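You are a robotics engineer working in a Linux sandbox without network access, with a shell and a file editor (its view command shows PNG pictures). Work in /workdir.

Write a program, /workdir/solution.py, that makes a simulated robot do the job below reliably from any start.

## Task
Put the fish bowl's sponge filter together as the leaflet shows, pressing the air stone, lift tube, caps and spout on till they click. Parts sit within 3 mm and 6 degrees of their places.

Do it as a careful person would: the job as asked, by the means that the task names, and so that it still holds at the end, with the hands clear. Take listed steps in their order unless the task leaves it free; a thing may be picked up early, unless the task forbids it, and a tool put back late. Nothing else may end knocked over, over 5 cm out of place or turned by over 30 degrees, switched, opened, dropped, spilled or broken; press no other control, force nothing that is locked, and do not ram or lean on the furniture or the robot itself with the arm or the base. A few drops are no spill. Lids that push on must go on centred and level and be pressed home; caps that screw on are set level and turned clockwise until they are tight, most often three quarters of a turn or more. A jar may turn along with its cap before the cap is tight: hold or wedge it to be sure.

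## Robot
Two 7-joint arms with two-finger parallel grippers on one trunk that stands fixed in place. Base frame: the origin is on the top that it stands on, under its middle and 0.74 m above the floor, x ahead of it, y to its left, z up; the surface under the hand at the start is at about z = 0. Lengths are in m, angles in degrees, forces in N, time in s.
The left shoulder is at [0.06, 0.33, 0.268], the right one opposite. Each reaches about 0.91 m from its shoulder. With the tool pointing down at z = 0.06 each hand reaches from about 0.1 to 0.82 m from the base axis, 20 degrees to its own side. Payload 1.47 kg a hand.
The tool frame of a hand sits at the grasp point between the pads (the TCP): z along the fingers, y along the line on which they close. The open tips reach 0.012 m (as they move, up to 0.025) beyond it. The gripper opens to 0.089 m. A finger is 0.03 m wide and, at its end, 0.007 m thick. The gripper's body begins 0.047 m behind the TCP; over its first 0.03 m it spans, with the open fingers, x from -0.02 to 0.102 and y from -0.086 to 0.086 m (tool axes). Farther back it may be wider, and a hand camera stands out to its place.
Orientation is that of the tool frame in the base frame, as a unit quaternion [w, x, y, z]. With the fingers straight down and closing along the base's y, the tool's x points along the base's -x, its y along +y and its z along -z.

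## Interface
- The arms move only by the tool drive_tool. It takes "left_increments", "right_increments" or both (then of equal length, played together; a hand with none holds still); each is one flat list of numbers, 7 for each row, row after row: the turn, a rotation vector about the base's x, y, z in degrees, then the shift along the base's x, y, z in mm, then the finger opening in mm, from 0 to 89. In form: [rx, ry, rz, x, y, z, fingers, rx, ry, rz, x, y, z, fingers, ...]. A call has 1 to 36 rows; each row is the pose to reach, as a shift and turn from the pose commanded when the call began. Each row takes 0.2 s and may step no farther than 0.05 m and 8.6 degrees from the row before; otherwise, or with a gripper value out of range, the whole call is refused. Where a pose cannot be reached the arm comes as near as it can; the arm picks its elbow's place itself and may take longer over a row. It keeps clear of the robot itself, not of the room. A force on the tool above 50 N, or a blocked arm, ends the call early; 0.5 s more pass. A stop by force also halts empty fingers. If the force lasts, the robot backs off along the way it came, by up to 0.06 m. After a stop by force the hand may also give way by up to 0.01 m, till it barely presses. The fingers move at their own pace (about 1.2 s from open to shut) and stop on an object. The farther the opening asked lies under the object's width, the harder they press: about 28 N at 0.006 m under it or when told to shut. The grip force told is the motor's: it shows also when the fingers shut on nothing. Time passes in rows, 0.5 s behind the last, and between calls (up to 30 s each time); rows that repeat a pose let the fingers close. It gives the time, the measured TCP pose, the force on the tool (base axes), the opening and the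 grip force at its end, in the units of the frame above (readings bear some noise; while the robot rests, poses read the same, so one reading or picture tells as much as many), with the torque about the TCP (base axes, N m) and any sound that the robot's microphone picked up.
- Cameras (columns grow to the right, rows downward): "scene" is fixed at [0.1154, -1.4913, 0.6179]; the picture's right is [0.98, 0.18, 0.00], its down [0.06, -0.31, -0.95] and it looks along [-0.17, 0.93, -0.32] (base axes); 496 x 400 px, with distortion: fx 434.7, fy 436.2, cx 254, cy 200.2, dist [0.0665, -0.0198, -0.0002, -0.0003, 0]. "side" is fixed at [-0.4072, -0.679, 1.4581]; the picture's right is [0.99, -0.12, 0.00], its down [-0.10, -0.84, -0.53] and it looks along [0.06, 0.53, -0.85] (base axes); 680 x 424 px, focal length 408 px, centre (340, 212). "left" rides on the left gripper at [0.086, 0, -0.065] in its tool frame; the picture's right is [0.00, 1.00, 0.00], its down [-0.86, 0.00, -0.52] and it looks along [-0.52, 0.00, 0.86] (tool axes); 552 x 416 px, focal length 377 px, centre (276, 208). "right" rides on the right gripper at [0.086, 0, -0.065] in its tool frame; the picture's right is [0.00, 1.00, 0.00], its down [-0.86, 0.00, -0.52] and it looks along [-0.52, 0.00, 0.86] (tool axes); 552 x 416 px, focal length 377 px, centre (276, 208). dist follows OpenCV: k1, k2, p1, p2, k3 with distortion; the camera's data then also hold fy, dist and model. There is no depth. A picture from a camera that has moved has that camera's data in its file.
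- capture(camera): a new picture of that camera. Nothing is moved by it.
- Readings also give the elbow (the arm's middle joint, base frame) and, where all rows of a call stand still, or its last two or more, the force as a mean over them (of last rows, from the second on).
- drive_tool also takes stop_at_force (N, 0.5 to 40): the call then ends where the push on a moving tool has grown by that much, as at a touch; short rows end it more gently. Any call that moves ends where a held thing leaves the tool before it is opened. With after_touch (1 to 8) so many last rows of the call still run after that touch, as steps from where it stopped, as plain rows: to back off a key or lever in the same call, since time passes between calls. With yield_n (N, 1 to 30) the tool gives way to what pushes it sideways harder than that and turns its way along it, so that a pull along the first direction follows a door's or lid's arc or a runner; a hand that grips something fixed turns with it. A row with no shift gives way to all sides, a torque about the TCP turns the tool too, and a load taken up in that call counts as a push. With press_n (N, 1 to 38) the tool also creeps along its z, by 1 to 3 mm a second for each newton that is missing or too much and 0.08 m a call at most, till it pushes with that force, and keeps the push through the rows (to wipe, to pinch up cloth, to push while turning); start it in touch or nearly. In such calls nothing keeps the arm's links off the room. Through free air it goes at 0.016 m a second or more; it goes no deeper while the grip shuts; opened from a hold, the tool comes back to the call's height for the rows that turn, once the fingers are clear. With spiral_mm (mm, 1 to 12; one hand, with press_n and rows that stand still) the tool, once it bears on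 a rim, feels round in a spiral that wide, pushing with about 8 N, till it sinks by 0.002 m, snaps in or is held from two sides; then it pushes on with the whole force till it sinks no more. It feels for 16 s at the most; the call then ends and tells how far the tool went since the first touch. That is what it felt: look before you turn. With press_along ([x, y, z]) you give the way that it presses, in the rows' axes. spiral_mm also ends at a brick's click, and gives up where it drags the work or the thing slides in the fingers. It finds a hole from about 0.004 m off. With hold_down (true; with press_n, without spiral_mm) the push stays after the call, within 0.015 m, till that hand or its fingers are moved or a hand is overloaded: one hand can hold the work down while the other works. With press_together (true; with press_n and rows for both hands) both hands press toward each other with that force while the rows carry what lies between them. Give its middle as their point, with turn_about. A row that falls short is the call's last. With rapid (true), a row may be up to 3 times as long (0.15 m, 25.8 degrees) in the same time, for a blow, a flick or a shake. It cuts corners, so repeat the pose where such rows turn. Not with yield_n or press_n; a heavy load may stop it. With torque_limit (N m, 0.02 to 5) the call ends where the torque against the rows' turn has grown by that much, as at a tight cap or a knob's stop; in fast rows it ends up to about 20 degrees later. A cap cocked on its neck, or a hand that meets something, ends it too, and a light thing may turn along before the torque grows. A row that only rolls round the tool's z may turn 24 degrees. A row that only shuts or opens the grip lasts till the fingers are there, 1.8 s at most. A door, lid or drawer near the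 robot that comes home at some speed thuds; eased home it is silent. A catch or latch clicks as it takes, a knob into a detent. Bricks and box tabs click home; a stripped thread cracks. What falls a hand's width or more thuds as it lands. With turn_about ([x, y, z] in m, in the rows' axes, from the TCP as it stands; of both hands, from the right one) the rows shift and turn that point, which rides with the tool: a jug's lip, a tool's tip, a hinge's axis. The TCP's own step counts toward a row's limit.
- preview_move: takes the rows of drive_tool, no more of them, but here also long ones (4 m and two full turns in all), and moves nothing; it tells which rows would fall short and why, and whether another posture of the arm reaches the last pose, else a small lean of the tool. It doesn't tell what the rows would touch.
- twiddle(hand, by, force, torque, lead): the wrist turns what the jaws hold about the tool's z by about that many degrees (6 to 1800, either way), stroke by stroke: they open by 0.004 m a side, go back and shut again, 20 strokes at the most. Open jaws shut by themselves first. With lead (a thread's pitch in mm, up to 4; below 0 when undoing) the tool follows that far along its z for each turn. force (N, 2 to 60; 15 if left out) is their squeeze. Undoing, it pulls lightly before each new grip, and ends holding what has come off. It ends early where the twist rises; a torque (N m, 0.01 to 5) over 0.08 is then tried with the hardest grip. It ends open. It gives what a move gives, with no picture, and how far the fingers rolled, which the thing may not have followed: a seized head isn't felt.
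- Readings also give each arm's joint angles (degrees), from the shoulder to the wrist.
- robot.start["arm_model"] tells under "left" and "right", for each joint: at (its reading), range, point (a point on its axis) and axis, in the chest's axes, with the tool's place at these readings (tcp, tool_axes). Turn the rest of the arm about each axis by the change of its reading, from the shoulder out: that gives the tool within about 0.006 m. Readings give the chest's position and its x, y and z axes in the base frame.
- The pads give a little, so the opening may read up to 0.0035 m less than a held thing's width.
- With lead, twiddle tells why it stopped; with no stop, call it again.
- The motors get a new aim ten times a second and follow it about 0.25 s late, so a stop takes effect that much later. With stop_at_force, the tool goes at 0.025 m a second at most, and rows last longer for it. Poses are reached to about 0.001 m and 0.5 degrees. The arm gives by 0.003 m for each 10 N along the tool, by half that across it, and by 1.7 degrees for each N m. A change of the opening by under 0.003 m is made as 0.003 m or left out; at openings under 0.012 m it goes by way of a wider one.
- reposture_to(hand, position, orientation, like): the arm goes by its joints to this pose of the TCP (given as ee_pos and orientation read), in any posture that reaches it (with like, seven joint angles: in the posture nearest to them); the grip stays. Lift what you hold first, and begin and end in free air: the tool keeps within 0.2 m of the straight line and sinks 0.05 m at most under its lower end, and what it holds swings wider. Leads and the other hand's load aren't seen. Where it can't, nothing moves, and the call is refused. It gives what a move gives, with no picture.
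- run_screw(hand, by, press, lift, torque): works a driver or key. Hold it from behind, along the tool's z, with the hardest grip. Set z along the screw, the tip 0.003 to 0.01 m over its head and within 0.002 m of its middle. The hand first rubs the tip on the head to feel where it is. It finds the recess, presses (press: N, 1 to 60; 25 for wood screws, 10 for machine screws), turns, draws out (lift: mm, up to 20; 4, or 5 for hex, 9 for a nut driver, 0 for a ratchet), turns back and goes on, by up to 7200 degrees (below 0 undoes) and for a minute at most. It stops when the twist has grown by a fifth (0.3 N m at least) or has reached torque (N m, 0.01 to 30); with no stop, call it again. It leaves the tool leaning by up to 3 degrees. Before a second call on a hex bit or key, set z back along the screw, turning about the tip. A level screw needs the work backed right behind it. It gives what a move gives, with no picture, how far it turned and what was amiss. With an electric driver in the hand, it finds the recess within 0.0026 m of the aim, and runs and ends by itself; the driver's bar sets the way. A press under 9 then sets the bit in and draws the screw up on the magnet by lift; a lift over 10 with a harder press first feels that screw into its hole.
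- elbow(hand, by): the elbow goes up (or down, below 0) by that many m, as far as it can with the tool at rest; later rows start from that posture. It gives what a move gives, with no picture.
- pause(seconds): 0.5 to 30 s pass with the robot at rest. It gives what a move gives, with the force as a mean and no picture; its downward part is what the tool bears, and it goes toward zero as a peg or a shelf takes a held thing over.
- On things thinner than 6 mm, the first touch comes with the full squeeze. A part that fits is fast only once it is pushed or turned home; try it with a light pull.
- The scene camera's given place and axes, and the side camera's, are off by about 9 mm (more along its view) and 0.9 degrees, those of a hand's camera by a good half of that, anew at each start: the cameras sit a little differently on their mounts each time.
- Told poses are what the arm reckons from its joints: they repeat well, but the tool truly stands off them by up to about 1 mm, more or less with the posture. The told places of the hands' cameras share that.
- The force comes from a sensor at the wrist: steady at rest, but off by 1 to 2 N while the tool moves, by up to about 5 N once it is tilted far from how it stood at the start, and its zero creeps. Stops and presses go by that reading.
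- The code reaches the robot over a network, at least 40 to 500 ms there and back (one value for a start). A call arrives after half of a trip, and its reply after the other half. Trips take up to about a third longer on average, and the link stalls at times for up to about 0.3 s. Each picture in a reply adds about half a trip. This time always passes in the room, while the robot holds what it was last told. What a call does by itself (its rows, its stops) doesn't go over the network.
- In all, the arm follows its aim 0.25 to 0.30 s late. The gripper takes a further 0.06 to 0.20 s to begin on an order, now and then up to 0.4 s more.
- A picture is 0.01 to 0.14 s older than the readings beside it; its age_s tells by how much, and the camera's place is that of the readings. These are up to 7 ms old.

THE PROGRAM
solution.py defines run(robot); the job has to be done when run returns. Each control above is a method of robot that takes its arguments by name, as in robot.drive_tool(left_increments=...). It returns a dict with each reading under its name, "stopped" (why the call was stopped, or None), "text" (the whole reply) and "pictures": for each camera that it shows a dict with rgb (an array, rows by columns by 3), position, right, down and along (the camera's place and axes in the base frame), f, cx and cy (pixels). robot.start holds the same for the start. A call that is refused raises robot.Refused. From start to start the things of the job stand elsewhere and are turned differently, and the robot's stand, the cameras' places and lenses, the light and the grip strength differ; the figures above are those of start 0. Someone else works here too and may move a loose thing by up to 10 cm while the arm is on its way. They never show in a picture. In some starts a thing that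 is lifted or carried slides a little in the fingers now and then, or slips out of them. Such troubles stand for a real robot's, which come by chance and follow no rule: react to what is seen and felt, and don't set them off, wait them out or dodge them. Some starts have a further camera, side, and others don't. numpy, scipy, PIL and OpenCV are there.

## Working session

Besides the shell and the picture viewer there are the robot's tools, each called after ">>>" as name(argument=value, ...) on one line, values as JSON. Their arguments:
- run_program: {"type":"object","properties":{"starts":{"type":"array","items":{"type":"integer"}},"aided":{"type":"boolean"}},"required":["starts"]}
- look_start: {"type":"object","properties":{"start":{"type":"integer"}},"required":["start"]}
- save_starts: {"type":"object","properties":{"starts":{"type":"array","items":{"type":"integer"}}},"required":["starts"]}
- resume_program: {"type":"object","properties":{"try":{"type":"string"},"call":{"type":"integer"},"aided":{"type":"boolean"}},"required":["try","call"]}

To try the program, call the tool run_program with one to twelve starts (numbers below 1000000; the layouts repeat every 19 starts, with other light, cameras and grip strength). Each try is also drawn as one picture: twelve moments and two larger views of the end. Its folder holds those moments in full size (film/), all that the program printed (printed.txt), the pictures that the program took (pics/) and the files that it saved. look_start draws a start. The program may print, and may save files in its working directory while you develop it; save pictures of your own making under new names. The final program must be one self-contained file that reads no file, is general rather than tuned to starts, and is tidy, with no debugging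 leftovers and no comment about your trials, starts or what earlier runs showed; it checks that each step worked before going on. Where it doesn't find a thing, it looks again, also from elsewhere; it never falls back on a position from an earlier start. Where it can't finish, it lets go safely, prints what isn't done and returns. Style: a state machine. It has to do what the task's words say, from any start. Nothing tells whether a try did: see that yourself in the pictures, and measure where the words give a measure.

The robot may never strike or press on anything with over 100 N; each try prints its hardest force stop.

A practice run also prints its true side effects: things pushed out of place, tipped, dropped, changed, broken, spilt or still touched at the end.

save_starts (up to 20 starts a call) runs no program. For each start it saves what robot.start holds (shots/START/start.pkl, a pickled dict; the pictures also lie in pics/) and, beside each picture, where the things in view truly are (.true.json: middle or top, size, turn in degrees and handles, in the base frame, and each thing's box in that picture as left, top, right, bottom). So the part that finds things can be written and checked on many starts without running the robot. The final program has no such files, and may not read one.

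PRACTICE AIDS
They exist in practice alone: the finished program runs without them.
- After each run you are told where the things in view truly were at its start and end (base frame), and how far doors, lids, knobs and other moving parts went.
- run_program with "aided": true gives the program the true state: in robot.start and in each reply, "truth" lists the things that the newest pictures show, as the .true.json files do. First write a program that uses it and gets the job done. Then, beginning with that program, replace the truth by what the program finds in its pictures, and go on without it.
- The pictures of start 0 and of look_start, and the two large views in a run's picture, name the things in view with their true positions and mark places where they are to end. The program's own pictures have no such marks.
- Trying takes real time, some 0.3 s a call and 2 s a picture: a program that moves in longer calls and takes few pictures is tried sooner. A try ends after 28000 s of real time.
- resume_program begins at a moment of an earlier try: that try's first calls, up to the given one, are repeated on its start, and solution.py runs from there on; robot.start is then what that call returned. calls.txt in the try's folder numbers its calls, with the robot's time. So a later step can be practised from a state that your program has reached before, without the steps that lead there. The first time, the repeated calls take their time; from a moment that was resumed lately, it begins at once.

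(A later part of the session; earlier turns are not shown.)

```bash
cd /workdir && cat src/p4_plan.py
```

```text
# ---------------------------------------------------------------- planning

RELEASE = 0.009
DEAD_END = 28.0


@dataclass
class Purchase:
    """Where the pads can bear on a part: the part's pose once it is gripped and, in its frame, the direction
    of closing, the line of touch midway between the pads and the point on it to aim at."""
    cost: float
    pose: Pose
    closing: np.ndarray
    width: float
    line: np.ndarray
    aim: np.ndarray
    least_play: float = 0.0


@dataclass
class Grasp:
    """A way to take a part: the tool's pose, and the part as it then lies in the tool's frame."""
    tool: Pose
    held: Thing
    width: float
    opening: float
    cost: float


@dataclass
class Goal:
    """A pose to bring a part to, how far it may fall to get there, and the cost of what has to follow."""
    pose: Pose
    fall: float = 0.0
    onward: float = 0.0
    seat: Seat = None


@dataclass
class Plan:
    hand: Hand = None
    grasp: Grasp = None
    goal: Goal = None
    fall: float = 0.0
    cost: float = 14.0


def lean(tool):
    return angle(tool.axis, -Z)


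def way_out(tool):
    """The direction nearest to straight up in which the pads slide off a part."""
    return unit(Z - tool.R[:, 1] * tool.R[2, 1])


def is_hidden(target, eye, things):
    for thing in things:
        back = thing.pose.inverse()
        for solid in thing.kind.solids:
            enter, leave = solid.crossing(back @ eye, back.R @ (target - eye))
            if 0 < enter < min(leave, 0.95):
                return True
    return False


def purchases(part):
    """Across the part, end to end, or, for the air stone, askew, so that the closing fingers turn it."""
    kind, pose, lying = part.kind, part.pose, 60 < part.tilt < 120
    line = np.arange(0.0005, kind.length, MM)[:, None] * Z
    aim, width = (kind.length - kind.bite / 2) * Z, 2 * kind.radius
    if kind is SPOUT:
        off = (NOZZLE_LENGTH - kind.radius) / 2 * X
        on_nozzle = line[np.abs(line[:, 2] - NOZZLE_HEIGHT) < NOZZLE_RADIUS] + off
        for side in (-1, 1):
            yield Purchase(0, pose, side * Y, width, line, aim)
            yield Purchase(1.5, pose, side * X, NOZZLE_LENGTH + kind.radius, on_nozzle, NOZZLE_HEIGHT * Z + off)
    else:
        across = unit(np.cross(Z, pose.axis)) if 1 < part.tilt < 179 else Y
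        across = unit(across - pose.axis * (across @ pose.axis))
        pose = Pose(pose.p, np.c_[np.cross(across, pose.axis), across, pose.axis])
        for spin in range(0, 360, 15):
            yield Purchase(0, pose @ Pose(axes=turn(spin * Z)), Y, width, line, aim)
    for side in (-1, 1) * lying:
        if kind in TUBES + (STONE,):
            for share in (0.25, 0.5):
                yield Purchase(2, pose, side * Y, width, line, share * kind.length * Z)
        if kind not in TUBES:
            chord = np.arange(-0.6 * kind.radius, 0.61 * kind.radius, MM)[:, None] * np.cross(pose.R[2], Z)
            yield Purchase(1.5, pose, side * Z, kind.length, kind.middle + chord, kind.middle)
        for skew in (-25, -13, 13, 25) * (kind is STONE):
            yield Purchase(3, pose.turned(skew * Z, part.middle), side * Y, width, line, kind.middle, abs(skew) / 2 * MM)


def lean_cost(degrees):
    return 0.012 * degrees + 0.3 * (degrees / 45) ** 2


def approaches(part, slope):
    """Each purchase with each direction that the fingers can come from, the most upright first."""
    found = []
    either_end = [part, part.flipped()] if part.kind in SPONGES and part.tilt > 60 else [part]
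    for purchase in itertools.chain(*map(purchases, either_end)):
        pose, closing = purchase.pose, purchase.pose.R @ purchase.closing
        if abs(closing[2]) > slope:
            continue
        straight = pose.R[:, 0] if purchase.closing[2] else -pose.axis
        for degrees in range(-180, 180, 5 if 60 < part.tilt < 120 or part.kind is SPOUT else 10):
            along = turn(degrees * closing) @ straight
            if angle(along, -Z) < 57:
                axes = np.c_[np.cross(closing, along), closing, along]
                found.append((purchase.cost + lean_cost(angle(along, -Z)), purchase, axes))
    return sorted(found, key=lambda entry: entry[0])


class Planner:
    """Weighs ways to grip a part and to bring it to its seat, or to where it can be gripped better."""

    def __init__(self, bench, hands, active, part=None, shunned=(), lays=0):
        self.bench, self.hands, self.active, self.part = bench, hands, active, part
        self.shunned, self.lays = shunned, lays
        self.relief = bench.relief(but=part)
        self.efforts = {}

    def effort(self, hand, tool, rise=0.05):
        """How awkward it is for an arm to come down to a pose."""
        key = (hand.name, rise, *(tool.p / 0.004).round(), *tool.R.ravel().round(2))
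        if key not in self.efforts:
            self.efforts[key] = max(self.posture(hand, tool.shifted(up * Z)) for up in {0, rise})
        return self.efforts[key]

    def posture(self, hand, tool):
        joints = hand.chain.solve(tool)
        if joints is None or hand.chain.forearm_gap(joints, self.relief) < 0:
            return np.inf
        body = tool @ body_skin()[::5]
        nearness = [max(0.0, 0.1 - np.linalg.norm((body - post.pose.p)[:, :2], axis=1).min())
                    for post in self.bench.posts]
        other_shoulder = hand.chain.shoulder * [1, -1, 1] + [0, 0.06 * hand.side, 0.015]
        nearness.append(max(0.0, 0.1 - np.linalg.norm(body - other_shoulder, axis=1).min()))
        if max(nearness) > 0.022:
            return np.inf
        refusals = sum(tool.is_near(Pose(level(pose.p) + tool.p * Z, pose.R), 0.03, 20) for pose in hand.barred)
        return hand.chain.strain(joints) + sum(nearness) / 0.012 + 3 * refusals

    def reluctance(self, tool):
        """A cost for poses that have failed before; after two failures they are out."""
        failures = sum(tool.is_near(other, 0.02, 20) for other in self.shunned)
        return 2.5 * failures if failures < 2 else np.inf

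    def shortfall(self, tool, opening):
        """How far the hand would have to rise from a pose to be clear of everything."""
        width = round(opening / MM)
        return max(0.0, 0.0007 - self.relief.gap(tool @ finger_skin(width), 0.002),
                   0.003 - self.relief.gap(tool @ bulk_skin(width), 0.004))

    def crowding(self, tool, opening):
        """A cost for coming close to things."""
        width = round(opening / MM)
        fingers = self.relief.gaps(tool @ finger_skin(width), (0.004, 0.006, 0.012))
        bulk = self.relief.gaps(tool @ bulk_skin(width), (0.008, 0.014, 0.026))
        return float(np.less(fingers, 0) @ [1.0, 0.5, 0.25] + np.less(bulk, [0.0025, 0.005, 0.008]) @ [0.8, 0.3, 0.15])

    def grasp(self, kind, purchase, axes):
        """The best place for the pads on a line of touch, coming from one direction; None if there is none."""
        pose, width = purchase.pose, purchase.width
        line, aim, tip = pose @ purchase.line, pose @ purchase.aim, tip_reach(width)
        spots = np.array([(x, 0, tip - depth) for x in np.arange(-12, 12.1, 2) * MM
                          for depth in np.linspace(0.002, kind.bite / 2, 10)])
        touch = (line - aim) @ axes + spots[:, None]
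        aside, beyond = np.abs(touch[..., 0]), touch[..., 2] - tip
        length = ((aside < 0.014) & (beyond < -0.0013) & (aside + beyond < 0.0113)).sum(1) * MM
        wanted = min(kind.bite - 0.001, len(line) * MM)
        costs = 2 * (1 - np.minimum(length / wanted, 1)) + np.abs(spots[:, 0]) / 0.02
        best = None
        for play, tight in ((0.014, 0.0), (0.009, 0.4), (0.005, 1.2)):
            if play < purchase.least_play:
                break
            tips = np.vstack([tip_skin(round(opening / MM)) for opening in (width, width + play)])
            gaps = self.relief.gaps(tips @ axes.T + (aim - spots @ axes.T)[:, None], (0.002, 0.004, 0.006))
            totals = np.where((gaps[0] > 0.0008) & (length > 0.0045),
                              costs + tight + 1.0 * (gaps[1] < 0) + 0.5 * (gaps[2] < 0), np.inf)
            k = totals.argmin()
            tool = Pose(aim - axes @ spots[k], axes)
            if np.isfinite(totals[k]) and self.shortfall(tool, width + play) == 0:
                cost = costs[k] + tight + self.crowding(tool, width + play)
                if best is None or cost < best.cost:
                    best = Grasp(tool, Thing(kind, tool.inverse() @ pose), width, width + play, cost)
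                if gaps[2][k] > 0:
                    break
        return best

    def blindness(self, hand, grasp, goal):
        """A cost for a seat that fitted parts hide from the camera while the part hovers over it."""
        if goal.seat is None:
            return 0.0
        hovering = goal.pose.shifted(goal.seat.hover * Z)
        eye = (hovering @ grasp.held.pose.inverse() @ hand.mount).p
        entry = goal.pose.p + goal.seat.depth * Z
        hiding = [thing for thing in self.bench.fitted if norm(level(thing.middle - entry)) > 0.01]
        return 0.8 * sum(is_hidden(point, eye, hiding) for point in (entry, hovering.p))

    def placing(self, hand, grasp, goals, limit):
        """The cheapest of the goals for a part in this grasp, as a plan."""
        best, options = Plan(cost=limit), []
        for goal in goals:
            tool = goal.pose @ grasp.held.pose.inverse()
            if lean(tool) < (47 if goal.seat else 53) and abs(tool.R[2, 1]) < 0.3:
                options.append((goal.onward + (1.8 if goal.seat else 1) * lean_cost(lean(tool)), goal, tool))
        for cost, goal, tool in sorted(options, key=lambda option: option[0]):
            if cost >= best.cost:
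                break
            opening = grasp.width + RELEASE
            fall = self.shortfall(tool, opening)
            if fall <= goal.fall:
                tool = tool.shifted(fall * Z)
                cost += fall / 0.012 + self.crowding(tool, opening) + self.blindness(hand, grasp, goal)
                if cost < best.cost:
                    cost += self.effort(hand, tool)
                if cost < best.cost:
                    best = Plan(hand, grasp, goal, fall, cost)
        return best

    def cheapest(self, part, goals, limit=Plan.cost, slope=0.6):
        """The cheapest plan that takes a part to one of the goals."""
        best, least = Plan(cost=limit), min(goal.onward for goal in goals)
        ups = np.array([goal.pose.R[2] for goal in goals])
        for cost, purchase, axes in approaches(part, slope):
            if cost + least > best.cost - 0.1:
                break
            if (ups @ (purchase.pose.R.T @ axes[:, 2])).min() > -np.cos(np.radians(47 if goals[0].seat else 53)):
                continue
            grasp = self.grasp(part.kind, purchase, axes)
            if grasp is None:
                continue
            cost += grasp.cost + self.reluctance(grasp.tool)
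            cost += 0.4 * (part.kind is SPOUT) * (1 - grasp.held.pose.R[0, 0])
            for hand in self.hands:
                spent = cost + 1.2 * (hand is not self.active)
                if spent + least < best.cost:
                    spent += self.effort(hand, grasp.tool)
                if spent + least < best.cost:
                    plan = self.placing(hand, grasp, goals, best.cost - spent)
                    if plan.hand:
                        plan.cost += spent
                        best = plan
        return best

    def seat_goals(self, seat):
        pose = seat.pose(self.bench.foot)
        return [Goal(pose @ Pose(axes=turn(spin * Z)), 0.018 * (seat.kind in SPONGES), seat=seat)
                for spin in (range(0, 360, 15) if seat.kind is not SPOUT else [0])]

    def goals_on(self, spot, kind, groups, following):
        """Goals on a spot, from groups of attitudes that look alike, with the cost of the best that can follow."""
        goals = []
        for group in groups:
            things = [resting(kind, axes, spot, self.bench.ground) for axes in group]
            if self.relief.gap(things[0].pose @ kind_skin(kind), 0.004) > -0.001:
                sequel = self.cheapest(things[0], following, 22.0, 0.25) if following else Plan(cost=0.0)
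                onward = sequel.cost if sequel.hand or not following else DEAD_END
                goals += [Goal(thing.pose, 0.008, onward + (1.5 + self.lays) * (thing.tilt > 45)) for thing in things]
        return goals

    def rest_goals(self, kind, seat=None, inverted=False):
        """Poses on the free board; given the seat, each with the cost of going on from there."""
        yaws = [turn(yaw * Z) for yaw in range(0, 360, 15)]
        rolls = [[SPOUT_ROLL, 90], [-SPOUT_ROLL, -90]] if kind is SPOUT else [[0, 180]]
        lying = [[yaw @ turn(90 * Y) @ turn(roll * Z) for roll in group] for yaw in yaws[::2] for group in rolls]
        standing = [[yaw] for yaw in yaws[::2]] if kind is SPOUT else [yaws] * kind.stands
        on_head = [[axes @ turn(180 * X) for axes in group] for group in standing] * inverted
        final, goals = self.seat_goals(seat) if seat else [], []
        for spot in self.bench.free_spots(self.relief):
            upright = self.goals_on(spot, kind, standing, final)
            flat = self.goals_on(spot, kind, lying, final and (upright or final))
            goals += upright + flat + self.goals_on(spot, kind, on_head, final and (flat or final))
        return goals

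    def makeshift_goals(self, held):
        """Poses on the free board for a part that can't be stood or laid from its grip, the flattest first."""
        attitudes = [tool_axes(yaw) @ turn(degrees * Y) @ held.pose.R
                     for yaw in range(0, 360, 30) for degrees in (-45, -25, 0, 25, 45)]
        things = [resting(held.kind, axes, spot, self.bench.ground)
                  for spot in self.bench.free_spots(self.relief) for axes in attitudes]
        return [Goal(thing.pose, 0.02, thing.middle[2] / 0.005) for thing in things
                if self.relief.gap(thing.corners, 0.004) > -0.001]

    def removal(self):
        """A plan that takes the part to a free spot well away from where it is. None if there is none."""
        goals = [goal for goal in self.rest_goals(self.part.kind, inverted=self.part.tilt > 120)
                 if norm(level(goal.pose.p - self.part.middle)) > 0.1]
        plan = self.cheapest(self.part, goals, 25) if goals else Plan()
        return plan if plan.hand else None

    def plan(self, seat, lay_anew=False):
        """Straight to the seat if that goes well, else by way of a free spot. None if there is no grip."""
        direct = Plan() if lay_anew else self.cheapest(self.part, self.seat_goals(seat))
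        if direct.cost > (3.5 if self.part.tilt < 45 else 5.5) + self.lays or not direct.hand:
            goals = self.rest_goals(seat.kind, seat, self.part.tilt > 120)
            staged = self.cheapest(self.part, goals, direct.cost - 1.5 if direct.hand else DEAD_END + 14) if goals else Plan()
            if staged.hand:
                return staged
        return direct if direct.hand else None

    def shoves(self):
        """The ways that the part can be pushed along the ground, each with the room that it has at the end."""
        skin = self.part.pose @ kind_skin(self.part.kind)
        floor = skin[:, 2].min()
        room = (np.minimum(room_map(self.relief.heights > floor + 0.004), 0.04)
                + np.minimum(room_map(self.relief.heights > 0.05), 0.12))
        least = min(0.0, self.relief.gap(skin)) - 0.002
        for way in map(toward, range(0, 360, 15)):
            for length in np.arange(0.005, 0.081, 0.005):
                if self.relief.gap(skin + length * way) < least:
                    break
                if length > 0.018:
                    yield room[Relief.cells(self.part.middle + length * way)] + 0.3 * length, length * way

    def nudge(self):
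        """A stroke of the shut fingers that pushes the part to where it has more room: hand, start and shift."""
        part, best = self.part, (18.0, None, None, None)
        skin, shoves = part.pose @ kind_skin(part.kind), sorted(self.shoves(), key=lambda shove: -shove[0])
        leans = [np.zeros(3)] + [degrees * toward(bearing) for degrees in (20, 35) for bearing in range(0, 360, 45)]
        for (room, shift), leaning, quarter in itertools.product(shoves, leans, range(4)):
            cost = (shoves[0][0] - room) / 0.01 + lean_cost(norm(leaning)) + 0.5 * (quarter % 2 == 0)
            if cost > best[0]:
                continue
            way, axes = unit(shift), tool_axes(heading(shift) + 90 * quarter, leaning)
            tips = finger_skin(0) @ axes.T
            tips = tips[tips[:, 2] < tips[:, 2].min() + np.ptp(skin[:, 2]) / 2]
            place = level(part.middle - tips.mean(0)) + (skin[:, 2].min() + 0.002 - tips[:, 2].min()) * Z
            start = Pose(place + ((skin @ way).min() - 0.004 - ((tips + place) @ way).max()) * way, axes)
            rise = max(self.shortfall(start.shifted(share * shift), 0) for share in (0, 0.3, 0.6, 1))
            if rise > 0.4 * np.ptp(skin[:, 2]):
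                continue
            start = start.shifted(rise * Z)
            cost += 3 * self.crowding(start, 0) + rise / 0.002 + self.reluctance(start)
            for hand in self.hands:
                spent = cost + max(self.effort(hand, start), self.effort(hand, start.shifted(shift)))
                if spent < best[0]:
                    best = (spent, hand, start, shift)
        return best[1:]

    def leaflet_stroke(self, part):
        """A stroke of the shut fingers that slides the leaflet back from a part: hand, start and shift."""
        leaflet, best = self.bench.leaflets[0].pose, (12.0, None, None, None)
        way, beside = leaflet.R[:, 0], (leaflet.inverse() @ part.middle)[1]
        for aside, degrees, quarter in itertools.product(np.arange(-0.1, 0.11, 0.02), (10, 20, 35), range(4)):
            axes = tool_axes(heading(way) + 90 * quarter, degrees * np.cross(way, Z))
            tips = finger_skin(0) @ axes.T
            tips = tips[tips[:, 2] < tips[:, 2].min() + 0.006]
            place = [-(tips @ way).max(), np.clip(beside + aside, -0.19, 0.19), 0.016 - tips[:, 2].min()]
            start = Pose(leaflet @ place, axes)
            if self.shortfall(start, 0) == 0:
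                cost = abs(aside) / 0.03 + self.crowding(start, 0) + self.reluctance(start)
                for hand in self.hands:
                    spent = cost + max(self.effort(hand, start), self.effort(hand, start.shifted(0.027 * way)))
                    if spent < best[0]:
                        best = (spent, hand, start, 0.027 * way)
        return best[1:]

    def viewpoints(self, hand, target, bearings, slants, distances):
        """Poses from which a hand's camera sees a place, each with its cost and bearing, the cheapest first."""
        airspace, found = self.bench.airspace(), []
        hiding = [thing for thing in self.bench.things(self.part) if norm(level(thing.middle - target)) > 0.02]
        for bearing in bearings:
            for (k, distance), (j, slant) in itertools.product(enumerate(distances), enumerate(slants)):
                tool = hand.view_pose(target, distance, bearing, slant)
                eye = (tool @ hand.mount).p
                if airspace.gap(tool @ hand.skin(hand.OPEN), 0.016) > 0.002 and not is_hidden(target, eye, hiding):
                    found.append((0.5 * (k + j) + self.effort(hand, tool, 0), bearing, tool))
                    if found[-1][0] < 0.5 * (k + j + 1):
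                        break
        return sorted((entry for entry in found if entry[0] < 5), key=lambda entry: entry[0])
```

```bash
cd /workdir && cat src/p5_job.py | sed -n 1,380p
```

```text
# ---------------------------------------------------------------- the job

class State(Enum):
    SURVEY = auto()
    CALIBRATE = auto()
    SORT_OUT = auto()
    CHOOSE = auto()
    SEARCH = auto()
    INSPECT = auto()
    PLAN = auto()
    MAKE_ROOM = auto()
    NUDGE = auto()
    CLEAR_AWAY = auto()
    PICK = auto()
    SET_DOWN = auto()
    ALIGN = auto()
    THREAD = auto()
    TRUE_UP = auto()
    PRESS = auto()
    CHECK = auto()
    PUSH = auto()
    TWIST = auto()
    REVIEW = auto()
    RECOVER = auto()
    GIVE_UP = auto()
    DONE = auto()


class Hunch:
    """Where a seat may lie beside its measured place. Each try that misses makes a patch less likely."""
    OFFSETS = np.stack(np.mgrid[-20:21, -20:21], -1) * 0.0002

    def __init__(self):
        self.odds = (1 + ((self.OFFSETS / [0.0022, 0.0018]) ** 2).sum(-1)) ** -3

    def best(self):
        return self.OFFSETS.reshape(-1, 2)[cv2.GaussianBlur(self.odds, (0, 0), 2.5).argmax()]

    def missed(self, offset):
        self.odds *= 1 - 0.85 * np.exp(-(np.linalg.norm(self.OFFSETS - offset, axis=-1) / 0.00075) ** 4)


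class Job:
    """The state machine: each state is the method of its name, which returns the next state."""
    MOST_SETBACKS = 40
    MOST_STEPS = 600
    HARDEST_PUSH = 46.0

    def __init__(self, robot):
        self.rig = Rig(robot)
        self.hands = [Hand(self.rig, "right"), Hand(self.rig, "left")]
        self.hand = self.hands[1]
        self.bench = Bench(self.hands)
        self.seats = leaflet_steps()
        self.overview = []
        self.seat = self.part = self.course = self.target = self.unloaded = self.hunch = None
        self.shunned, self.flaws = [], []
        self.lay_anew = self.at_seat = self.leaflet_moved = False
        self.setbacks = self.searches = self.nudges = self.lays = 0
        self.tries = self.pushes = self.twists = self.clicks = 0

    def run(self, state=State.SURVEY):
        for step in itertools.count():
            if state is State.DONE:
                return
            if self.setbacks > self.MOST_SETBACKS or step > self.MOST_STEPS:
                state = State.GIVE_UP
            try:
                state = getattr(self, state.name.lower())()
            except Exception as trouble:
                print(f"{state.name.lower()}: {trouble}")
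                self.setbacks += 1
                state = State.RECOVER

    # ---- helpers

    @property
    def clicked(self):
        return self.rig.clicks() > self.clicks

    def planner(self):
        return Planner(self.bench, self.hands, self.hand, self.part, self.shunned, self.lays)

    def use(self, hand):
        """Lets one arm work; the other waits at its side."""
        if hand is not self.hand:
            self.hand.travel(self.hand.parking, self.bench.airspace())
            self.hand = hand

    def go(self, tool):
        self.hand.travel(tool, self.bench.airspace())

    def hover(self, tool):
        self.go(tool)
        self.hand.settle(tool)

    def glance(self, tools):
        """A picture from the first of the poses that the arm gets to, in a list that is empty if there is none."""
        if self.hand.load is None:
            self.hand.opening = Hand.OPEN
        for tool in tools[:3]:
            try:
                self.go(tool)
            except NoWay:
                continue
            return [self.hand.look()]
        return []

    def glance_from(self, target, bearing, slants, distances, leeway=50):
        """A picture of a place from about this bearing, in a list that is empty if there is no such view."""
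        bearings = bearing + np.linspace(-leeway, leeway, 7)
        options = self.planner().viewpoints(self.hand, target, bearings, slants, distances)
        options.sort(key=lambda option: option[0] + abs(option[1] - bearing) / 40)
        return self.glance([tool for _, _, tool in options])

    def view_pairs(self, target, distances, slants):
        """The arm that has it easier to see a place from two sides, with its first and its second poses."""
        planner, pairs = self.planner(), []
        for hand in [self.hand] + [hand for hand in self.hands if hand is not self.hand and not self.hand.load]:
            options = planner.viewpoints(hand, target, range(10 * (self.setbacks % 3), 360, 30), slants, distances)
            facing = lean_and_yaw(hand.pose.R)[1] + 180
            pairs += [(a[0] + b[0] + max(0, 110 - abs(wrap(a[1] - b[1]))) / 25 + 2.5 * (hand is not self.hand)
                       + (abs(wrap(a[1] - facing)) + abs(wrap(a[1] - b[1]))) / 600, hand, a[2], b[2])
                      for a, b in itertools.product(options, repeat=2)]
            if pairs and min(pair[0] for pair in pairs) < 2.5:
                break
        pairs.sort(key=lambda pair: pair[0])
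        hand = pairs[0][1] if pairs else self.hand
        return hand, [list(dict.fromkeys(pair[k] for pair in pairs if pair[1] is hand)) for k in (2, 3)]

    def look_round(self, target, distances=(0.19, 0.23, 0.28), slants=(31, 18)):
        """Two pictures of a place from well apart."""
        for farther in (0, 0.04, 0.08):
            hand, choices = self.view_pairs(target, np.add(distances, farther), slants)
            self.use(hand)
            views = [view for tools in choices for view in self.glance(tools)]
            if len(views) == 2:
                return views
        raise Trouble("no camera gets a view of that place")

    def wanted(self):
        return [seat.kind for seat in self.seats if seat.part is None]

    def withdraw(self, distance):
        hand = self.hand
        if not hand.move(hand.pose.shifted(distance * way_out(hand.pose)), 0.008):
            raise Trouble("the hand was stopped as it rose")

    def let_go(self):
        """Opens the fingers. Returns the part where it then is."""
        hand = self.hand
        part = Thing(hand.load.kind, hand.pose @ hand.load.pose)
        hand.fingers(self.course.grasp.width + RELEASE)
        hand.load = None
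        return part

    # ---- finding things

    def survey(self):
        """Pictures of the whole workplace from high up."""
        self.use(self.hands[0])
        self.overview = []
        for camera_y, y in ((-0.2, -0.22), (0.0, 0.02), (0.17, 0.26)):
            target = np.array([0.32 + 0.015 * (self.setbacks % 3), y, 0])
            sway = np.degrees(np.arctan2(y - camera_y, 0.46))
            self.overview += self.glance([self.hand.view_pose(target, distance, 0, 0).turned(sway * X, target)
                                          for distance in (0.46, 0.42)])
        if all(hand.calibrated for hand in self.hands):
            return State.SORT_OUT
        self.bench.find_furniture(self.overview)
        self.bench.find_foot(self.overview)
        return State.CALIBRATE

    def calibrate(self):
        """Finds how each camera really sits on its hand, from the foot and the fingers."""
        bench = self.bench
        for hand in [hand for hand in self.hands if not hand.calibrated]:
            self.use(hand)
            top = level(bench.foot.middle) + 0.033 * Z
            leeway = min(90, 45 + 15 * self.setbacks)
            views = [view for bearing in (0, 70, 150)
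                     for view in self.glance_from(top, -hand.side * bearing, (31, 20), (0.21, 0.25, 0.29), leeway)]
            views += self.glance_from(top, 90 * hand.side, (20, 10), (0.3, 0.33, 0.26), leeway)
            if len(views) < 3:
                raise Trouble("the foot can't be viewed from enough sides")
            if hand.tint is None:
                hand.tint = views[-1].board_tint(bench.board)
            foot = resting(FOOT, turn(heading(bench.foot.pose.R[:, 0]) * Z), bench.foot.middle, bench.ground)
            if fit([foot], views, [], spread_of([0.02, 0.02, 0], [0, 0, 5]), WIDE_RADII, calibrate=True) < 0.55:
                hand.mount = hand.told_mount
                raise Trouble(f"the {hand.name} camera's pictures don't agree")
            bench.foot, hand.calibrated = foot, True
            bench.face_inlet(views)
        bench.find_furniture(self.overview)
        return State.SORT_OUT

    def sort_out(self):
        """Finds the filter and the parts that are still to be fitted in the overview."""
        bench = self.bench
        bench.loose, self.part = [], None
        if bench.sorted_out:
            bench.find_leaflet(self.overview)
            bench.find_assembly(self.overview)
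        bench.find_loose(self.overview, self.wanted())
        if not bench.sorted_out:
            bench.note_holders()
        bench.sorted_out = True
        return State.CHOOSE

    def choose(self):
        """The leaflet's next step, and a part for it."""
        seat = next((seat for seat in self.seats if seat.part is None), None)
        if seat is None:
            return State.REVIEW
        if seat is not self.seat:
            self.seat, self.shunned = seat, []
            self.searches = self.nudges = self.lays = 0
        parts = [thing for thing in self.bench.loose if thing.kind is seat.kind]
        if not parts:
            return State.SEARCH
        place = seat.pose(self.bench.foot).p
        self.part = min(parts, key=lambda part: norm(part.middle - place) + 0.3 * sum(
            norm(tool.p - part.middle) < 0.05 for tool in self.shunned))
        return State.INSPECT

    def search(self):
        """Looks for a missing part from other sides and from closer by."""
        self.searches += 1
        self.part = None
        if self.searches > 3:
            return State.GIVE_UP
        bench = self.bench
        for x, y in ((0, 0), (0, -0.2), (0, 0.22), (-0.12, 0), (0.1, -0.3), (-0.1, -0.3), (0.1, 0.25)):
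            place = level(bench.foot.middle) + [x, y, 0] + 0.03 * toward(120 * self.searches)
            try:
                views = self.look_round(place, (0.32, 0.36), (25, 12))
            except Trouble:
                continue
            bench.find_loose(views, self.wanted())
            if bench.count(self.seat.kind):
                return State.CHOOSE
        return State.SURVEY

    def inspect(self):
        """Measures how the part lies and finds the end that has the socket."""
        bench, part, kind = self.bench, self.part, self.part.kind
        views = self.look_round(part.middle + 0.03 * Z * (kind in TUBES and part.tilt < 45))
        others = bench.things(but=part)
        guesses = [part] + [resting(kind, np.eye(3), part.middle, bench.ground)] * (kind not in (STONE, SPOUT))
        found, worth = locate(kind, part.middle, views, others, bench.grounds(), NEAR_RADII, guesses,
                              4 if kind in TUBES else 7)
        if worth < 0.45:
            bench.let_downs.append(part)
            raise Trouble(f"the {kind.name} is not where it was seen")
        part.pose, self.lay_anew = found.pose, False
        if kind.socket:
            if 60 < part.tilt < 120:
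                for side in (-1, 1):
                    views += self.glance_from(part.middle, heading(side * part.pose.axis), (55, 43, 31),
                                              (0.17, 0.2, 0.23), 30)
                fit([part], views[-2:], others, spread_of([0.003, 0.003, 0.001], [3, 3, 15]), NEAR_RADII)
            lower, upper = (0.2 if value is None else value
                            for value in (hollowness(part, views[-2:]), hollowness(part.flipped(), views[-2:])))
            self.lay_anew = kind is STONE and abs(lower - upper) < 0.15 and self.lays < 2
            if upper > lower + 0.15 * (kind is SPOUT):
                part.pose = part.flipped().pose
                fit([part], views[-2:], others, spread_of([0.004, 0.004, 0.001], [3, 3, 10]), NEAR_RADII)
        elif kind in TUBES:
            if marking(part.flipped(), views) > marking(part, views) + 0.3 * np.sign(part.pose.axis[2].round()):
                part.pose = part.flipped().pose
                fit([part], views, others, spread_of(0.002, 2), FINE_RADII)
        elif part.tilt > 90:
            part.pose = part.flipped().pose
        bench.follow_board(views)
        bench.settle(part)
        return State.PLAN

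    def plan(self):
        """Finds a way to handle the part, or else a way to make room for the fingers."""
        if self.part.kind is not self.seat.kind:
            self.course = self.planner().removal()
            return State.PICK if self.course else State.CHOOSE
        self.course = self.planner().plan(self.seat, self.lay_anew)
        if self.course:
            return State.PICK
        if self.bench.is_by_leaflet(self.part) and not self.leaflet_moved:
            return State.MAKE_ROOM
        self.nudges += 1
        return State.NUDGE if self.nudges % 3 else State.CLEAR_AWAY

    # ---- handling

    def stroke(self, hand, start, shift, force):
        """Comes down with shut fingers, pushes along the ground and rises. Tells how far it has pushed."""
        self.use(hand)
        self.shunned.append(start)
        hand.opening = 0.0
        self.hover(start.shifted(0.04 * Z))
        if hand.feel(start, 0.006):
            hand.feel(start.shifted(shift), 0.0, force)
        pushed = level(hand.pose.p - start.p)
        hand.move(hand.pose.shifted(-0.003 * unit(shift)))
        self.withdraw(0.05)
        return pushed

    def make_room(self):
        """Slides the leaflet back by a finger's breadth where it keeps the fingers from a part."""
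        planner = Planner(self.bench, self.hands, self.hand, None, self.shunned)
        hand, start, shift = planner.leaflet_stroke(self.part)
        if hand is None:
            return State.NUDGE
        self.leaflet_moved = norm(self.stroke(hand, start, shift, 8)) > 0.012
        self.setbacks += 1
        return State.SURVEY

    def nudge(self):
        """Pushes a part that can't be gripped where it lies a little way along the ground."""
        self.setbacks += 1
        hand, start, shift = self.planner().nudge()
        if hand is None:
            return State.CLEAR_AWAY
        self.part.pose = self.part.pose.shifted(self.stroke(hand, start, shift, 4))
        return State.INSPECT

    def clear_away(self):
        """Turns to the loose neighbour that is most in the way of the fingers, to put it elsewhere."""
        part, self.shunned = self.part, []
        looming = {thing: thing.corners[:, 2].max() / norm(level(thing.middle - part.middle))
                   for thing in self.bench.loose if thing.kind is not part.kind}
        self.setbacks += 1
        if max(looming.values(), default=0) < 0.6:
            raise Trouble(f"the fingers can't get at the {part.kind.name}")
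        self.part = max(looming, key=looming.get)
        return State.INSPECT

    def pick(self):
        """Hovers over the part, looks again, feels its way down and grips."""
        bench, part, grasp, kind = self.bench, self.part, self.course.grasp, self.part.kind
        self.use(self.course.hand)
        hand, rise = self.hand, 0.03 + kind.bite
        self.shunned.append(grasp.tool)
        hand.opening = grasp.opening
        self.go(grasp.tool.shifted(rise * way_out(grasp.tool)))
        view, others, before = hand.look(), bench.things(but=part), part.pose
        turns = 12 * (kind is SPOUT or part.tilt > 45)
        support = fit([part], [view], others, spread_of([0.004, 0.004, 0.0004], [0, 0, turns]), NEAR_RADII)
        if support < 0.3 or Patch(kind, part.middle, [view], others).overlap(part) < 0.45:
            raise Trouble(f"the {kind.name} is no longer under the hand")
        tool = part.pose @ before.inverse() @ grasp.tool
        gripped = tool @ grasp.held.pose
        if not tool.is_near(grasp.tool, 0.006, 10):
            self.shunned.pop()
            return State.INSPECT
        out = way_out(tool)
        hand.settle(tool.shifted(rise * out))
        room = bench.grounds()[-1].gap(tool @ finger_skin(round(grasp.opening / MM)))
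        sounding = room < 0.003
        touched = not hand.feel(tool.shifted(-0.004 * sounding * out), 0.012 if sounding else 0.004)
        miss = (hand.pose.p - tool.p) @ out
        if miss > 0.003:
            self.withdraw(rise - miss)
            raise Trouble(f"the fingers met something on their way round the {kind.name}")
        if touched and sounding:
            tool = tool.shifted((miss + min(room, 0.0008)) * out)
            gripped = gripped.shifted((miss + room) * out)
        hand.settle(tool)
        hand.grip(grasp.width - kind.squeeze)
        if hand.width > grasp.width + 0.003 or not (hand.is_propped if kind in SPONGES
                                                    else hand.width > grasp.width - 0.004):
            width = hand.width
            hand.fingers(grasp.opening)
            self.withdraw(rise)
            raise Trouble(f"the grip on the {kind.name} is {width / MM:.0f} mm wide")
        held = hand.pose.inverse() @ gripped
        hand.load = Thing(kind, Pose(held.p * [1, 0, 1] + grasp.held.pose.p * Y, grasp.held.pose.R))
        bench.loose.remove(part)
        self.part, self.tries, self.hunch, self.clicks = None, 0, Hunch(), self.rig.clicks()
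        self.shunned.pop()
        self.withdraw(rise)
        return State.ALIGN if self.course.goal.seat else State.SET_DOWN
```

```bash
cd /workdir && cat src/p5_job.py | sed -n 380,730p
```

```text
        return State.ALIGN if self.course.goal.seat else State.SET_DOWN

    def measure_load(self, view):
        """Finds how the part sits between the fingers now; it may have slid or tipped. Tells how surely."""
        hand, others, held = self.hand, self.bench.things(), view.carried[0]
        kind, gripped, best, found = hand.load.kind, held.pose, 0.35, held.pose
        spins = 6 * (kind is SPOUT and abs(hand.load.pose.R[1, 1]) > 0.7) * np.abs(hand.load.pose.axis)
        pads = view.tool @ ((tip_reach(hand.width) - kind.bite / 2) * Z)
        guesses = [(0, 0.0003, 1, 0.0, FINE_RADII), (0, 0.0003, 1, 0.02, NEAR_RADII), (0, 0.004, 8, 0.15, WIDE_RADII[2:])]
        guesses += [(tipped, 0.004, 8, 0.2, NEAR_RADII) for tipped in (-20, 20, -45, 45)]
        for tipped, slide, pivot, doubt, radii in guesses:
            if best < (0.5 if tipped else 0.85):
                held.pose = gripped.turned(tipped * view.tool.R[:, 1], pads)
                spread = spread_of([0.003, 0.0003, slide], np.maximum([0.5, pivot, 0.5], spins))
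                worth = fit([held], [view], others, spread, radii, frame=view.tool.R) - doubt
                if worth > best:
                    best, found = worth, held.pose
        held.pose = found
        if not hand.is_propped and (kind not in SPONGES
                                    or Patch(held.kind, held.middle, [view], others).overlap(held) < 0.4):
            hand.load = None
            self.at_seat |= kind is self.seat.kind and norm(level(pads - self.seat.pose(self.bench.foot).p)) < 0.04
            raise Trouble(f"the {kind.name} is no longer between the fingers")
        hand.load.pose = view.tool.inverse() @ held.pose
        return best

    def set_down(self):
        """Lays or stands the part on a free spot."""
        hand, goal = self.hand, self.course.goal
        self.go((goal.pose @ hand.load.pose.inverse()).shifted(0.06 * Z))
        self.measure_load(hand.look())
        tool = goal.pose @ hand.load.pose.inverse()
        hand.settle(tool.shifted(0.06 * Z))
        unloaded = hand.force
        hand.feel(tool.shifted(-0.004 * Z), 0.012 + self.course.fall)
        hand.relax(unloaded)
        if hand.pose.p[2] > tool.p[2] + self.course.fall + 0.006:
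            self.withdraw(0.04)
            raise Trouble("something is on the spot that looked free")
        hand.settle(hand.pose.shifted(0.0005 * Z))
        self.part = self.let_go()
        self.bench.loose.append(self.part)
        self.lays += 1
        self.setbacks += 2 * (self.lays > 5)
        self.withdraw(0.05)
        return State.INSPECT if self.part.kind is self.seat.kind else State.CHOOSE

    def measure_seat(self):
        """Measures the held part and its seat in one picture."""
        bench, seat, view = self.bench, self.seat, self.hand.look()
        self.measure_load(view)
        if not bench.refit_assembly([view]):
            raise Trouble("the filter is not where it was")
        self.target = seat.pose(bench.foot)
        if seat.kind is not SPOUT:
            held = view.carried[0].pose
            self.target.R = turn(swing(held.axis, Z)) @ held.R
        if seat.goes_on is not FOOT:
            tube = next(other.part for other in self.seats if other.kind is seat.goes_on and other.side == seat.side)
            seen = Thing(tube.kind, tube.pose)
            fit([seen], [view], bench.things(but=tube), spread_of(0.0003, [0.6, 0.6, 0]), FINE_RADII)
            self.target = self.target.shifted(level(seen.pose @ (tube.kind.length * Z) - self.target.p))

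    def over_seat(self, height, aside=np.zeros(3)):
        """The tool's pose that holds the part this high over its place."""
        return self.target.shifted(height * Z + aside) @ self.hand.load.pose.inverse()

    def way_left(self):
        """How high the held part is over its place."""
        return (self.hand.pose @ self.hand.load.pose.p)[2] - self.target.p[2]

    def back_off(self):
        self.hand.move(self.hand.pose.shifted(max(0.005, self.seat.depth + 0.01 - self.way_left()) * Z), 0.004)
        raise Trouble(f"the {self.seat.kind.name} does not go on")

    def align(self):
        """Holds the part over its seat till a picture shows the two in line."""
        hand, hover = self.hand, self.seat.hover
        self.target = Pose(self.seat.pose(self.bench.foot).p, self.course.goal.pose.R)
        self.clicks, self.pushes = self.rig.clicks(), 0
        self.go(self.over_seat(hover))
        self.at_seat = True
        for _ in range(3):
            self.measure_seat()
            tool = self.over_seat(hover)
            if hand.pose.is_near(tool, 0.005, 4):
                break
            if not hand.pose.is_near(tool, 0.04, 12):
                raise Trouble(f"the {self.seat.kind.name} is far out of line with its seat")
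            hand.settle(tool, tolerance=0.002)
        return State.THREAD

    def thread(self):
        """Gets the part started on its seat: by light tries round the measured place, at last in a spiral."""
        hand, seat = self.hand, self.seat
        if not hand.feel(self.over_seat(seat.depth + 0.004), 0.0, 5):
            self.learn_height()
        self.unloaded = hand.force
        if not any(self.try_on() for _ in range(8 if seat.kind in SPONGES else 12)):
            if self.tries >= 2 and seat.kind not in SPONGES:
                hand.settle(self.over_seat(seat.depth + 0.003), hand.load.pose.p)
                hand.spiral(9)
                hand.relax(self.unloaded)
            if not self.is_threaded():
                self.back_off()
        return State.TRUE_UP if seat.kind is SPOUT and not self.clicked else State.PRESS

    def try_on(self):
        """Lowers the part at the likeliest spot, and lifts it again if it doesn't go on there."""
        hand, depth, soft = self.hand, self.seat.depth, self.seat.kind in SPONGES
        frame = turn(heading(hand.pose.R[:, 0]) * Z)[:, :2]
        hand.settle(self.over_seat(depth + 0.003, frame @ self.hunch.best()), hand.load.pose.p, (0.0004, 0.0004, 0.0015))
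        hand.sink(self.way_left() - depth + 0.006, 0.01, 4.5 if soft else 6)
        if soft and self.is_firm():
            hand.sink(self.way_left() - depth + 0.008, 0.01, 6)
        if self.is_threaded():
            return True
        self.hunch.missed((hand.pose @ hand.load.pose.p - self.target.p) @ frame)
        self.learn_height()
        hand.move(hand.pose.shifted(0.003 * Z), 0.002)
        return False

    def learn_height(self):
        """A touch on the seat's rim tells how far the part has slid; after a long slide it is lined up anew."""
        hand, slid = self.hand, self.way_left() - self.seat.depth
        if slid < 0.02:
            hand.load.pose = hand.load.pose.shifted((np.clip(slid, -MM, MM) - slid) * hand.pose.R[2])
        if slid > 0.003:
            self.back_off()

    def is_firm(self):
        """A sponge stops giving between the fingers once the tube is in it."""
        return self.hand.width > self.course.grasp.width - 0.005

    def is_threaded(self):
        return self.clicked or (self.way_left() < self.seat.depth - 0.0028 and self.is_firm())

    def true_up(self):
        """Turns the spout on its tube till the nozzle points away from the air inlet."""
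        hand = self.hand
        hand.relax(self.unloaded)
        for _ in range(2):
            self.measure_seat()
            spout = hand.pose @ hand.load.pose
            error = wrap(heading(self.target.R[:, 0]) - heading(spout.R[:, 0]))
            if abs(error) < 1.5:
                break
            hand.move(hand.pose.turned(error * Z, spout.p))
        return State.PRESS

    def press(self):
        """Leads the part down to its place, presses it till it clicks if it is one that does, and lets go."""
        hand, kind = self.hand, self.seat.kind
        fall = self.planner().shortfall(self.over_seat(0), self.course.grasp.width + RELEASE) * (kind in SPONGES)
        for force in (5, 10, 15) if kind in SPONGES else (5, 6, 9):
            hand.sink(self.way_left() - (fall or -0.003), 0.007, force)
            if self.way_left() < fall + 0.0035 or self.clicked:
                break
            if force == 6 and kind in TUBES:
                hand.spiral(9)
            hand.relax(self.unloaded)
        if kind.clicks and self.way_left() < 0.016 and not self.clicked:
            hand.press(self.way_left() + 0.005, self.HARDEST_PUSH, self.unloaded)
        hand.relax(self.unloaded)
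        if not self.clicked and self.way_left() > (0.004 if kind.clicks else self.seat.depth - 0.009):
            self.back_off()
        self.let_go()
        self.withdraw(0.03 + kind.bite)
        return State.CHECK

    def seated(self, seat, views, others):
        """The part as the views show it on its seat; None if it isn't there."""
        home = seat.pose(self.bench.foot)
        spread = spread_of([0.0005, 0.0005, 0.003], [2, 2, 8 * (seat.kind is SPOUT)])
        best, found = 0.23, None
        for high in np.arange(0, seat.depth + 0.004, 0.008):
            part = Thing(seat.kind, home.shifted(high * Z))
            support = fit([part], views, others, spread, COARSE_RADII)
            worth = support * (0.2 + 0.8 * Patch(seat.kind, part.middle, views, others).overlap(part)) - 0.1 * (high > 0)
            if worth > best:
                best, found = worth, part
            if best > 0.6:
                break
        return found

    def errors(self, part):
        """How far a part stands above its place, and by how much a spout has to be turned."""
        home = self.seat.pose(self.bench.foot)
        askew = wrap(heading(home.R[:, 0]) - heading(part.pose.R[:, 0])) * (part.kind is SPOUT)
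        return part.pose.p[2] - home.p[2], askew

    def check(self):
        """Looks whether the part sits in its place: from where the hand is and, in doubt, from round it."""
        bench, seat = self.bench, self.seat
        self.at_seat = False
        bench.pending = [Thing(seat.kind, seat.pose(bench.foot).shifted(seat.depth * Z))]
        for closer in (False, True):
            middle = seat.pose(bench.foot) @ seat.kind.middle
            views = self.look_round(middle, slants=(45, 31)) if closer else [self.hand.look()]
            bench.refit_assembly(views, [Thing(seat.kind, seat.pose(bench.foot))])
            part = self.part = self.seated(seat, views, bench.things())
            if part and np.less(np.abs(self.errors(part)), (0.002, 3)).all():
                break
        if part is None:
            raise Trouble(f"the {seat.kind.name} is not in its place")
        high, askew = self.errors(part)
        unpressed = high > 0.0025 or (seat.kind.clicks and not self.clicked)
        if unpressed and self.pushes < 2:
            return State.PUSH
        if (high > 0.004 or seat.kind is LIFT) and not self.clicked and self.lays < 4:
            self.lays += 1
            bench.loose.append(part)
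            return State.INSPECT if seat.kind is LIFT else State.PLAN
        if abs(askew) > 3 and self.twists < 4:
            return State.TWIST
        if unpressed or abs(askew) > 6:
            self.flaws.append(f"the {seat.kind.name} may not sit right")
        part.pose = seat.pose(bench.foot)
        seat.part, self.part, bench.pending = part, None, []
        bench.fitted.append(part)
        print(f"{seat.kind.name} fitted")
        return State.CHOOSE

    def push(self):
        """Pushes a part that stands on its seat home with the finger tips."""
        hand, kind, high = self.hand, self.seat.kind, self.errors(self.part)[0]
        self.pushes, self.at_seat = self.pushes + 1, True
        opening = 0.02 if kind in SPONGES else 0.0
        top = self.seat.pose(self.bench.foot) @ (kind.length * Z)
        planner = self.planner()
        tools = [Pose(top + (tip_reach(opening) - 0.001) * Z, tool_axes(yaw)) for yaw in range(0, 360, 15)]
        tool = min(tools, key=lambda tool: planner.shortfall(tool.shifted(0.002 * Z), opening) / 0.001
                   + planner.crowding(tool.shifted(0.002 * Z), opening) + planner.effort(hand, tool))
        hand.opening = opening
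        self.hover(tool.shifted((high + 0.02) * Z))
        unloaded = hand.force
        hand.feel(tool.shifted(-0.002 * Z), high + 0.008)
        beyond, most = (0.004, self.HARDEST_PUSH) if kind.clicks else (0.001, 12)
        hand.press(hand.pose.p[2] - tool.p[2] + beyond, most, unloaded)
        hand.relax(unloaded)
        self.withdraw(0.045)
        hand.fingers(0.05)
        return State.CHECK

    def twist(self):
        """Takes the spout again where it sits and turns its nozzle straight."""
        self.twists, self.at_seat = self.twists + 1, True
        self.use(self.course.hand)
        hand, grasp, askew = self.hand, self.course.grasp, self.errors(self.part)[1]
        home = self.seat.pose(self.bench.foot)
        tool = home.turned(-askew * Z, home.p) @ grasp.held.pose.inverse()
        hand.opening = grasp.width + RELEASE
        self.hover(tool.shifted(0.04 * Z))
        if hand.feel(tool, 0.004):
            hand.settle(tool)
            hand.fingers(grasp.width - SPOUT.squeeze)
            hand.drive([hand.pose.turned(share * askew * Z, home.p) for share in np.linspace(0, 1.2, 12)])
            hand.fingers(grasp.width + RELEASE)
        self.withdraw(0.05)
        return State.CHECK

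    # ---- ending

    def review(self):
        """Looks at the finished filter's top parts, which sit right only if all under them do."""
        bench = self.bench
        doubtful = [seat for seat in self.seats if seat.kind in (CAP, SPOUT)]
        for distances, slants in (((0.24, 0.28), (50, 40, 31)), ((0.2, 0.24), (31, 18))):
            if doubtful:
                views = self.look_round(bench.foot.pose @ (0.08 * Z), distances, slants)
                bench.find_assembly(views)
                doubtful = [seat for seat in doubtful if not self.seated(seat, views, bench.things(but=seat.part))]
        for seat in doubtful:
            bench.fitted.remove(seat.part)
            seat.part = None
        if doubtful:
            raise Trouble(f"the {doubtful[0].kind.name} is no longer in its place")
        self.go(self.hand.parking)
        print("; ".join(self.flaws) or "the filter is put together")
        return State.DONE

    def replan(self, goals, limit):
        """A new plan for the part as it is held now. Tells whether there is one."""
        hand = self.hand
        grasp = replace(self.course.grasp, held=Thing(hand.load.kind, hand.load.pose))
        course = self.planner().placing(hand, grasp, goals, limit)
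        if course.hand:
            self.course = course
        return course.hand is not None

    def plan_to_put_away(self):
        planner, held = self.planner(), self.hand.load
        if not (self.replan(planner.rest_goals(held.kind, inverted=True), 30)
                or self.replan(planner.makeshift_goals(held), 40)):
            raise Trouble(f"there is no room to put the {held.kind.name} down")

    def recover(self):
        """After a setback: tries again with the part in the hand, puts it down, or looks at everything anew."""
        hand, bench = self.hand, self.bench
        self.part = None
        if hand.load and self.at_seat and self.clicked:
            self.let_go()
        if hand.load is None:
            if self.at_seat:
                hand.move(hand.pose.shifted(0.04 * way_out(hand.pose)), 0.008)
            return State.CHECK if self.at_seat else State.SURVEY
        self.tries += 1 if self.measure_load(hand.look()) > 0.4 else 2
        if self.course.goal.seat and self.tries < 4:
            if not bench.refit_assembly([hand.look()]):
                bench.find_assembly(self.look_round(bench.foot.middle, (0.3, 0.34)))
            if self.replan(self.planner().seat_goals(self.seat), 10):
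                return State.ALIGN
        self.at_seat = False
        self.plan_to_put_away()
        return State.SET_DOWN

    def give_up(self):
        """Puts down what the hand holds, clears the work and tells what is left to do."""
        hand = self.hand

        def put_away():
            self.plan_to_put_away()
            self.set_down()

        def lower_here():
            hand.sink(hand.pose.p[2], 0.0, 3)
            self.let_go()
            self.withdraw(0.06)

        for step in (put_away, lower_here, None):
            try:
                if step is None:
                    self.go(hand.parking)
                elif hand.load is not None:
                    step()
            except Exception as trouble:
                print(trouble)
        print("not done:", ", ".join(kind.name for kind in self.wanted()) or "the last check")
        return State.DONE


def run(robot):
    Job(robot).run()
```

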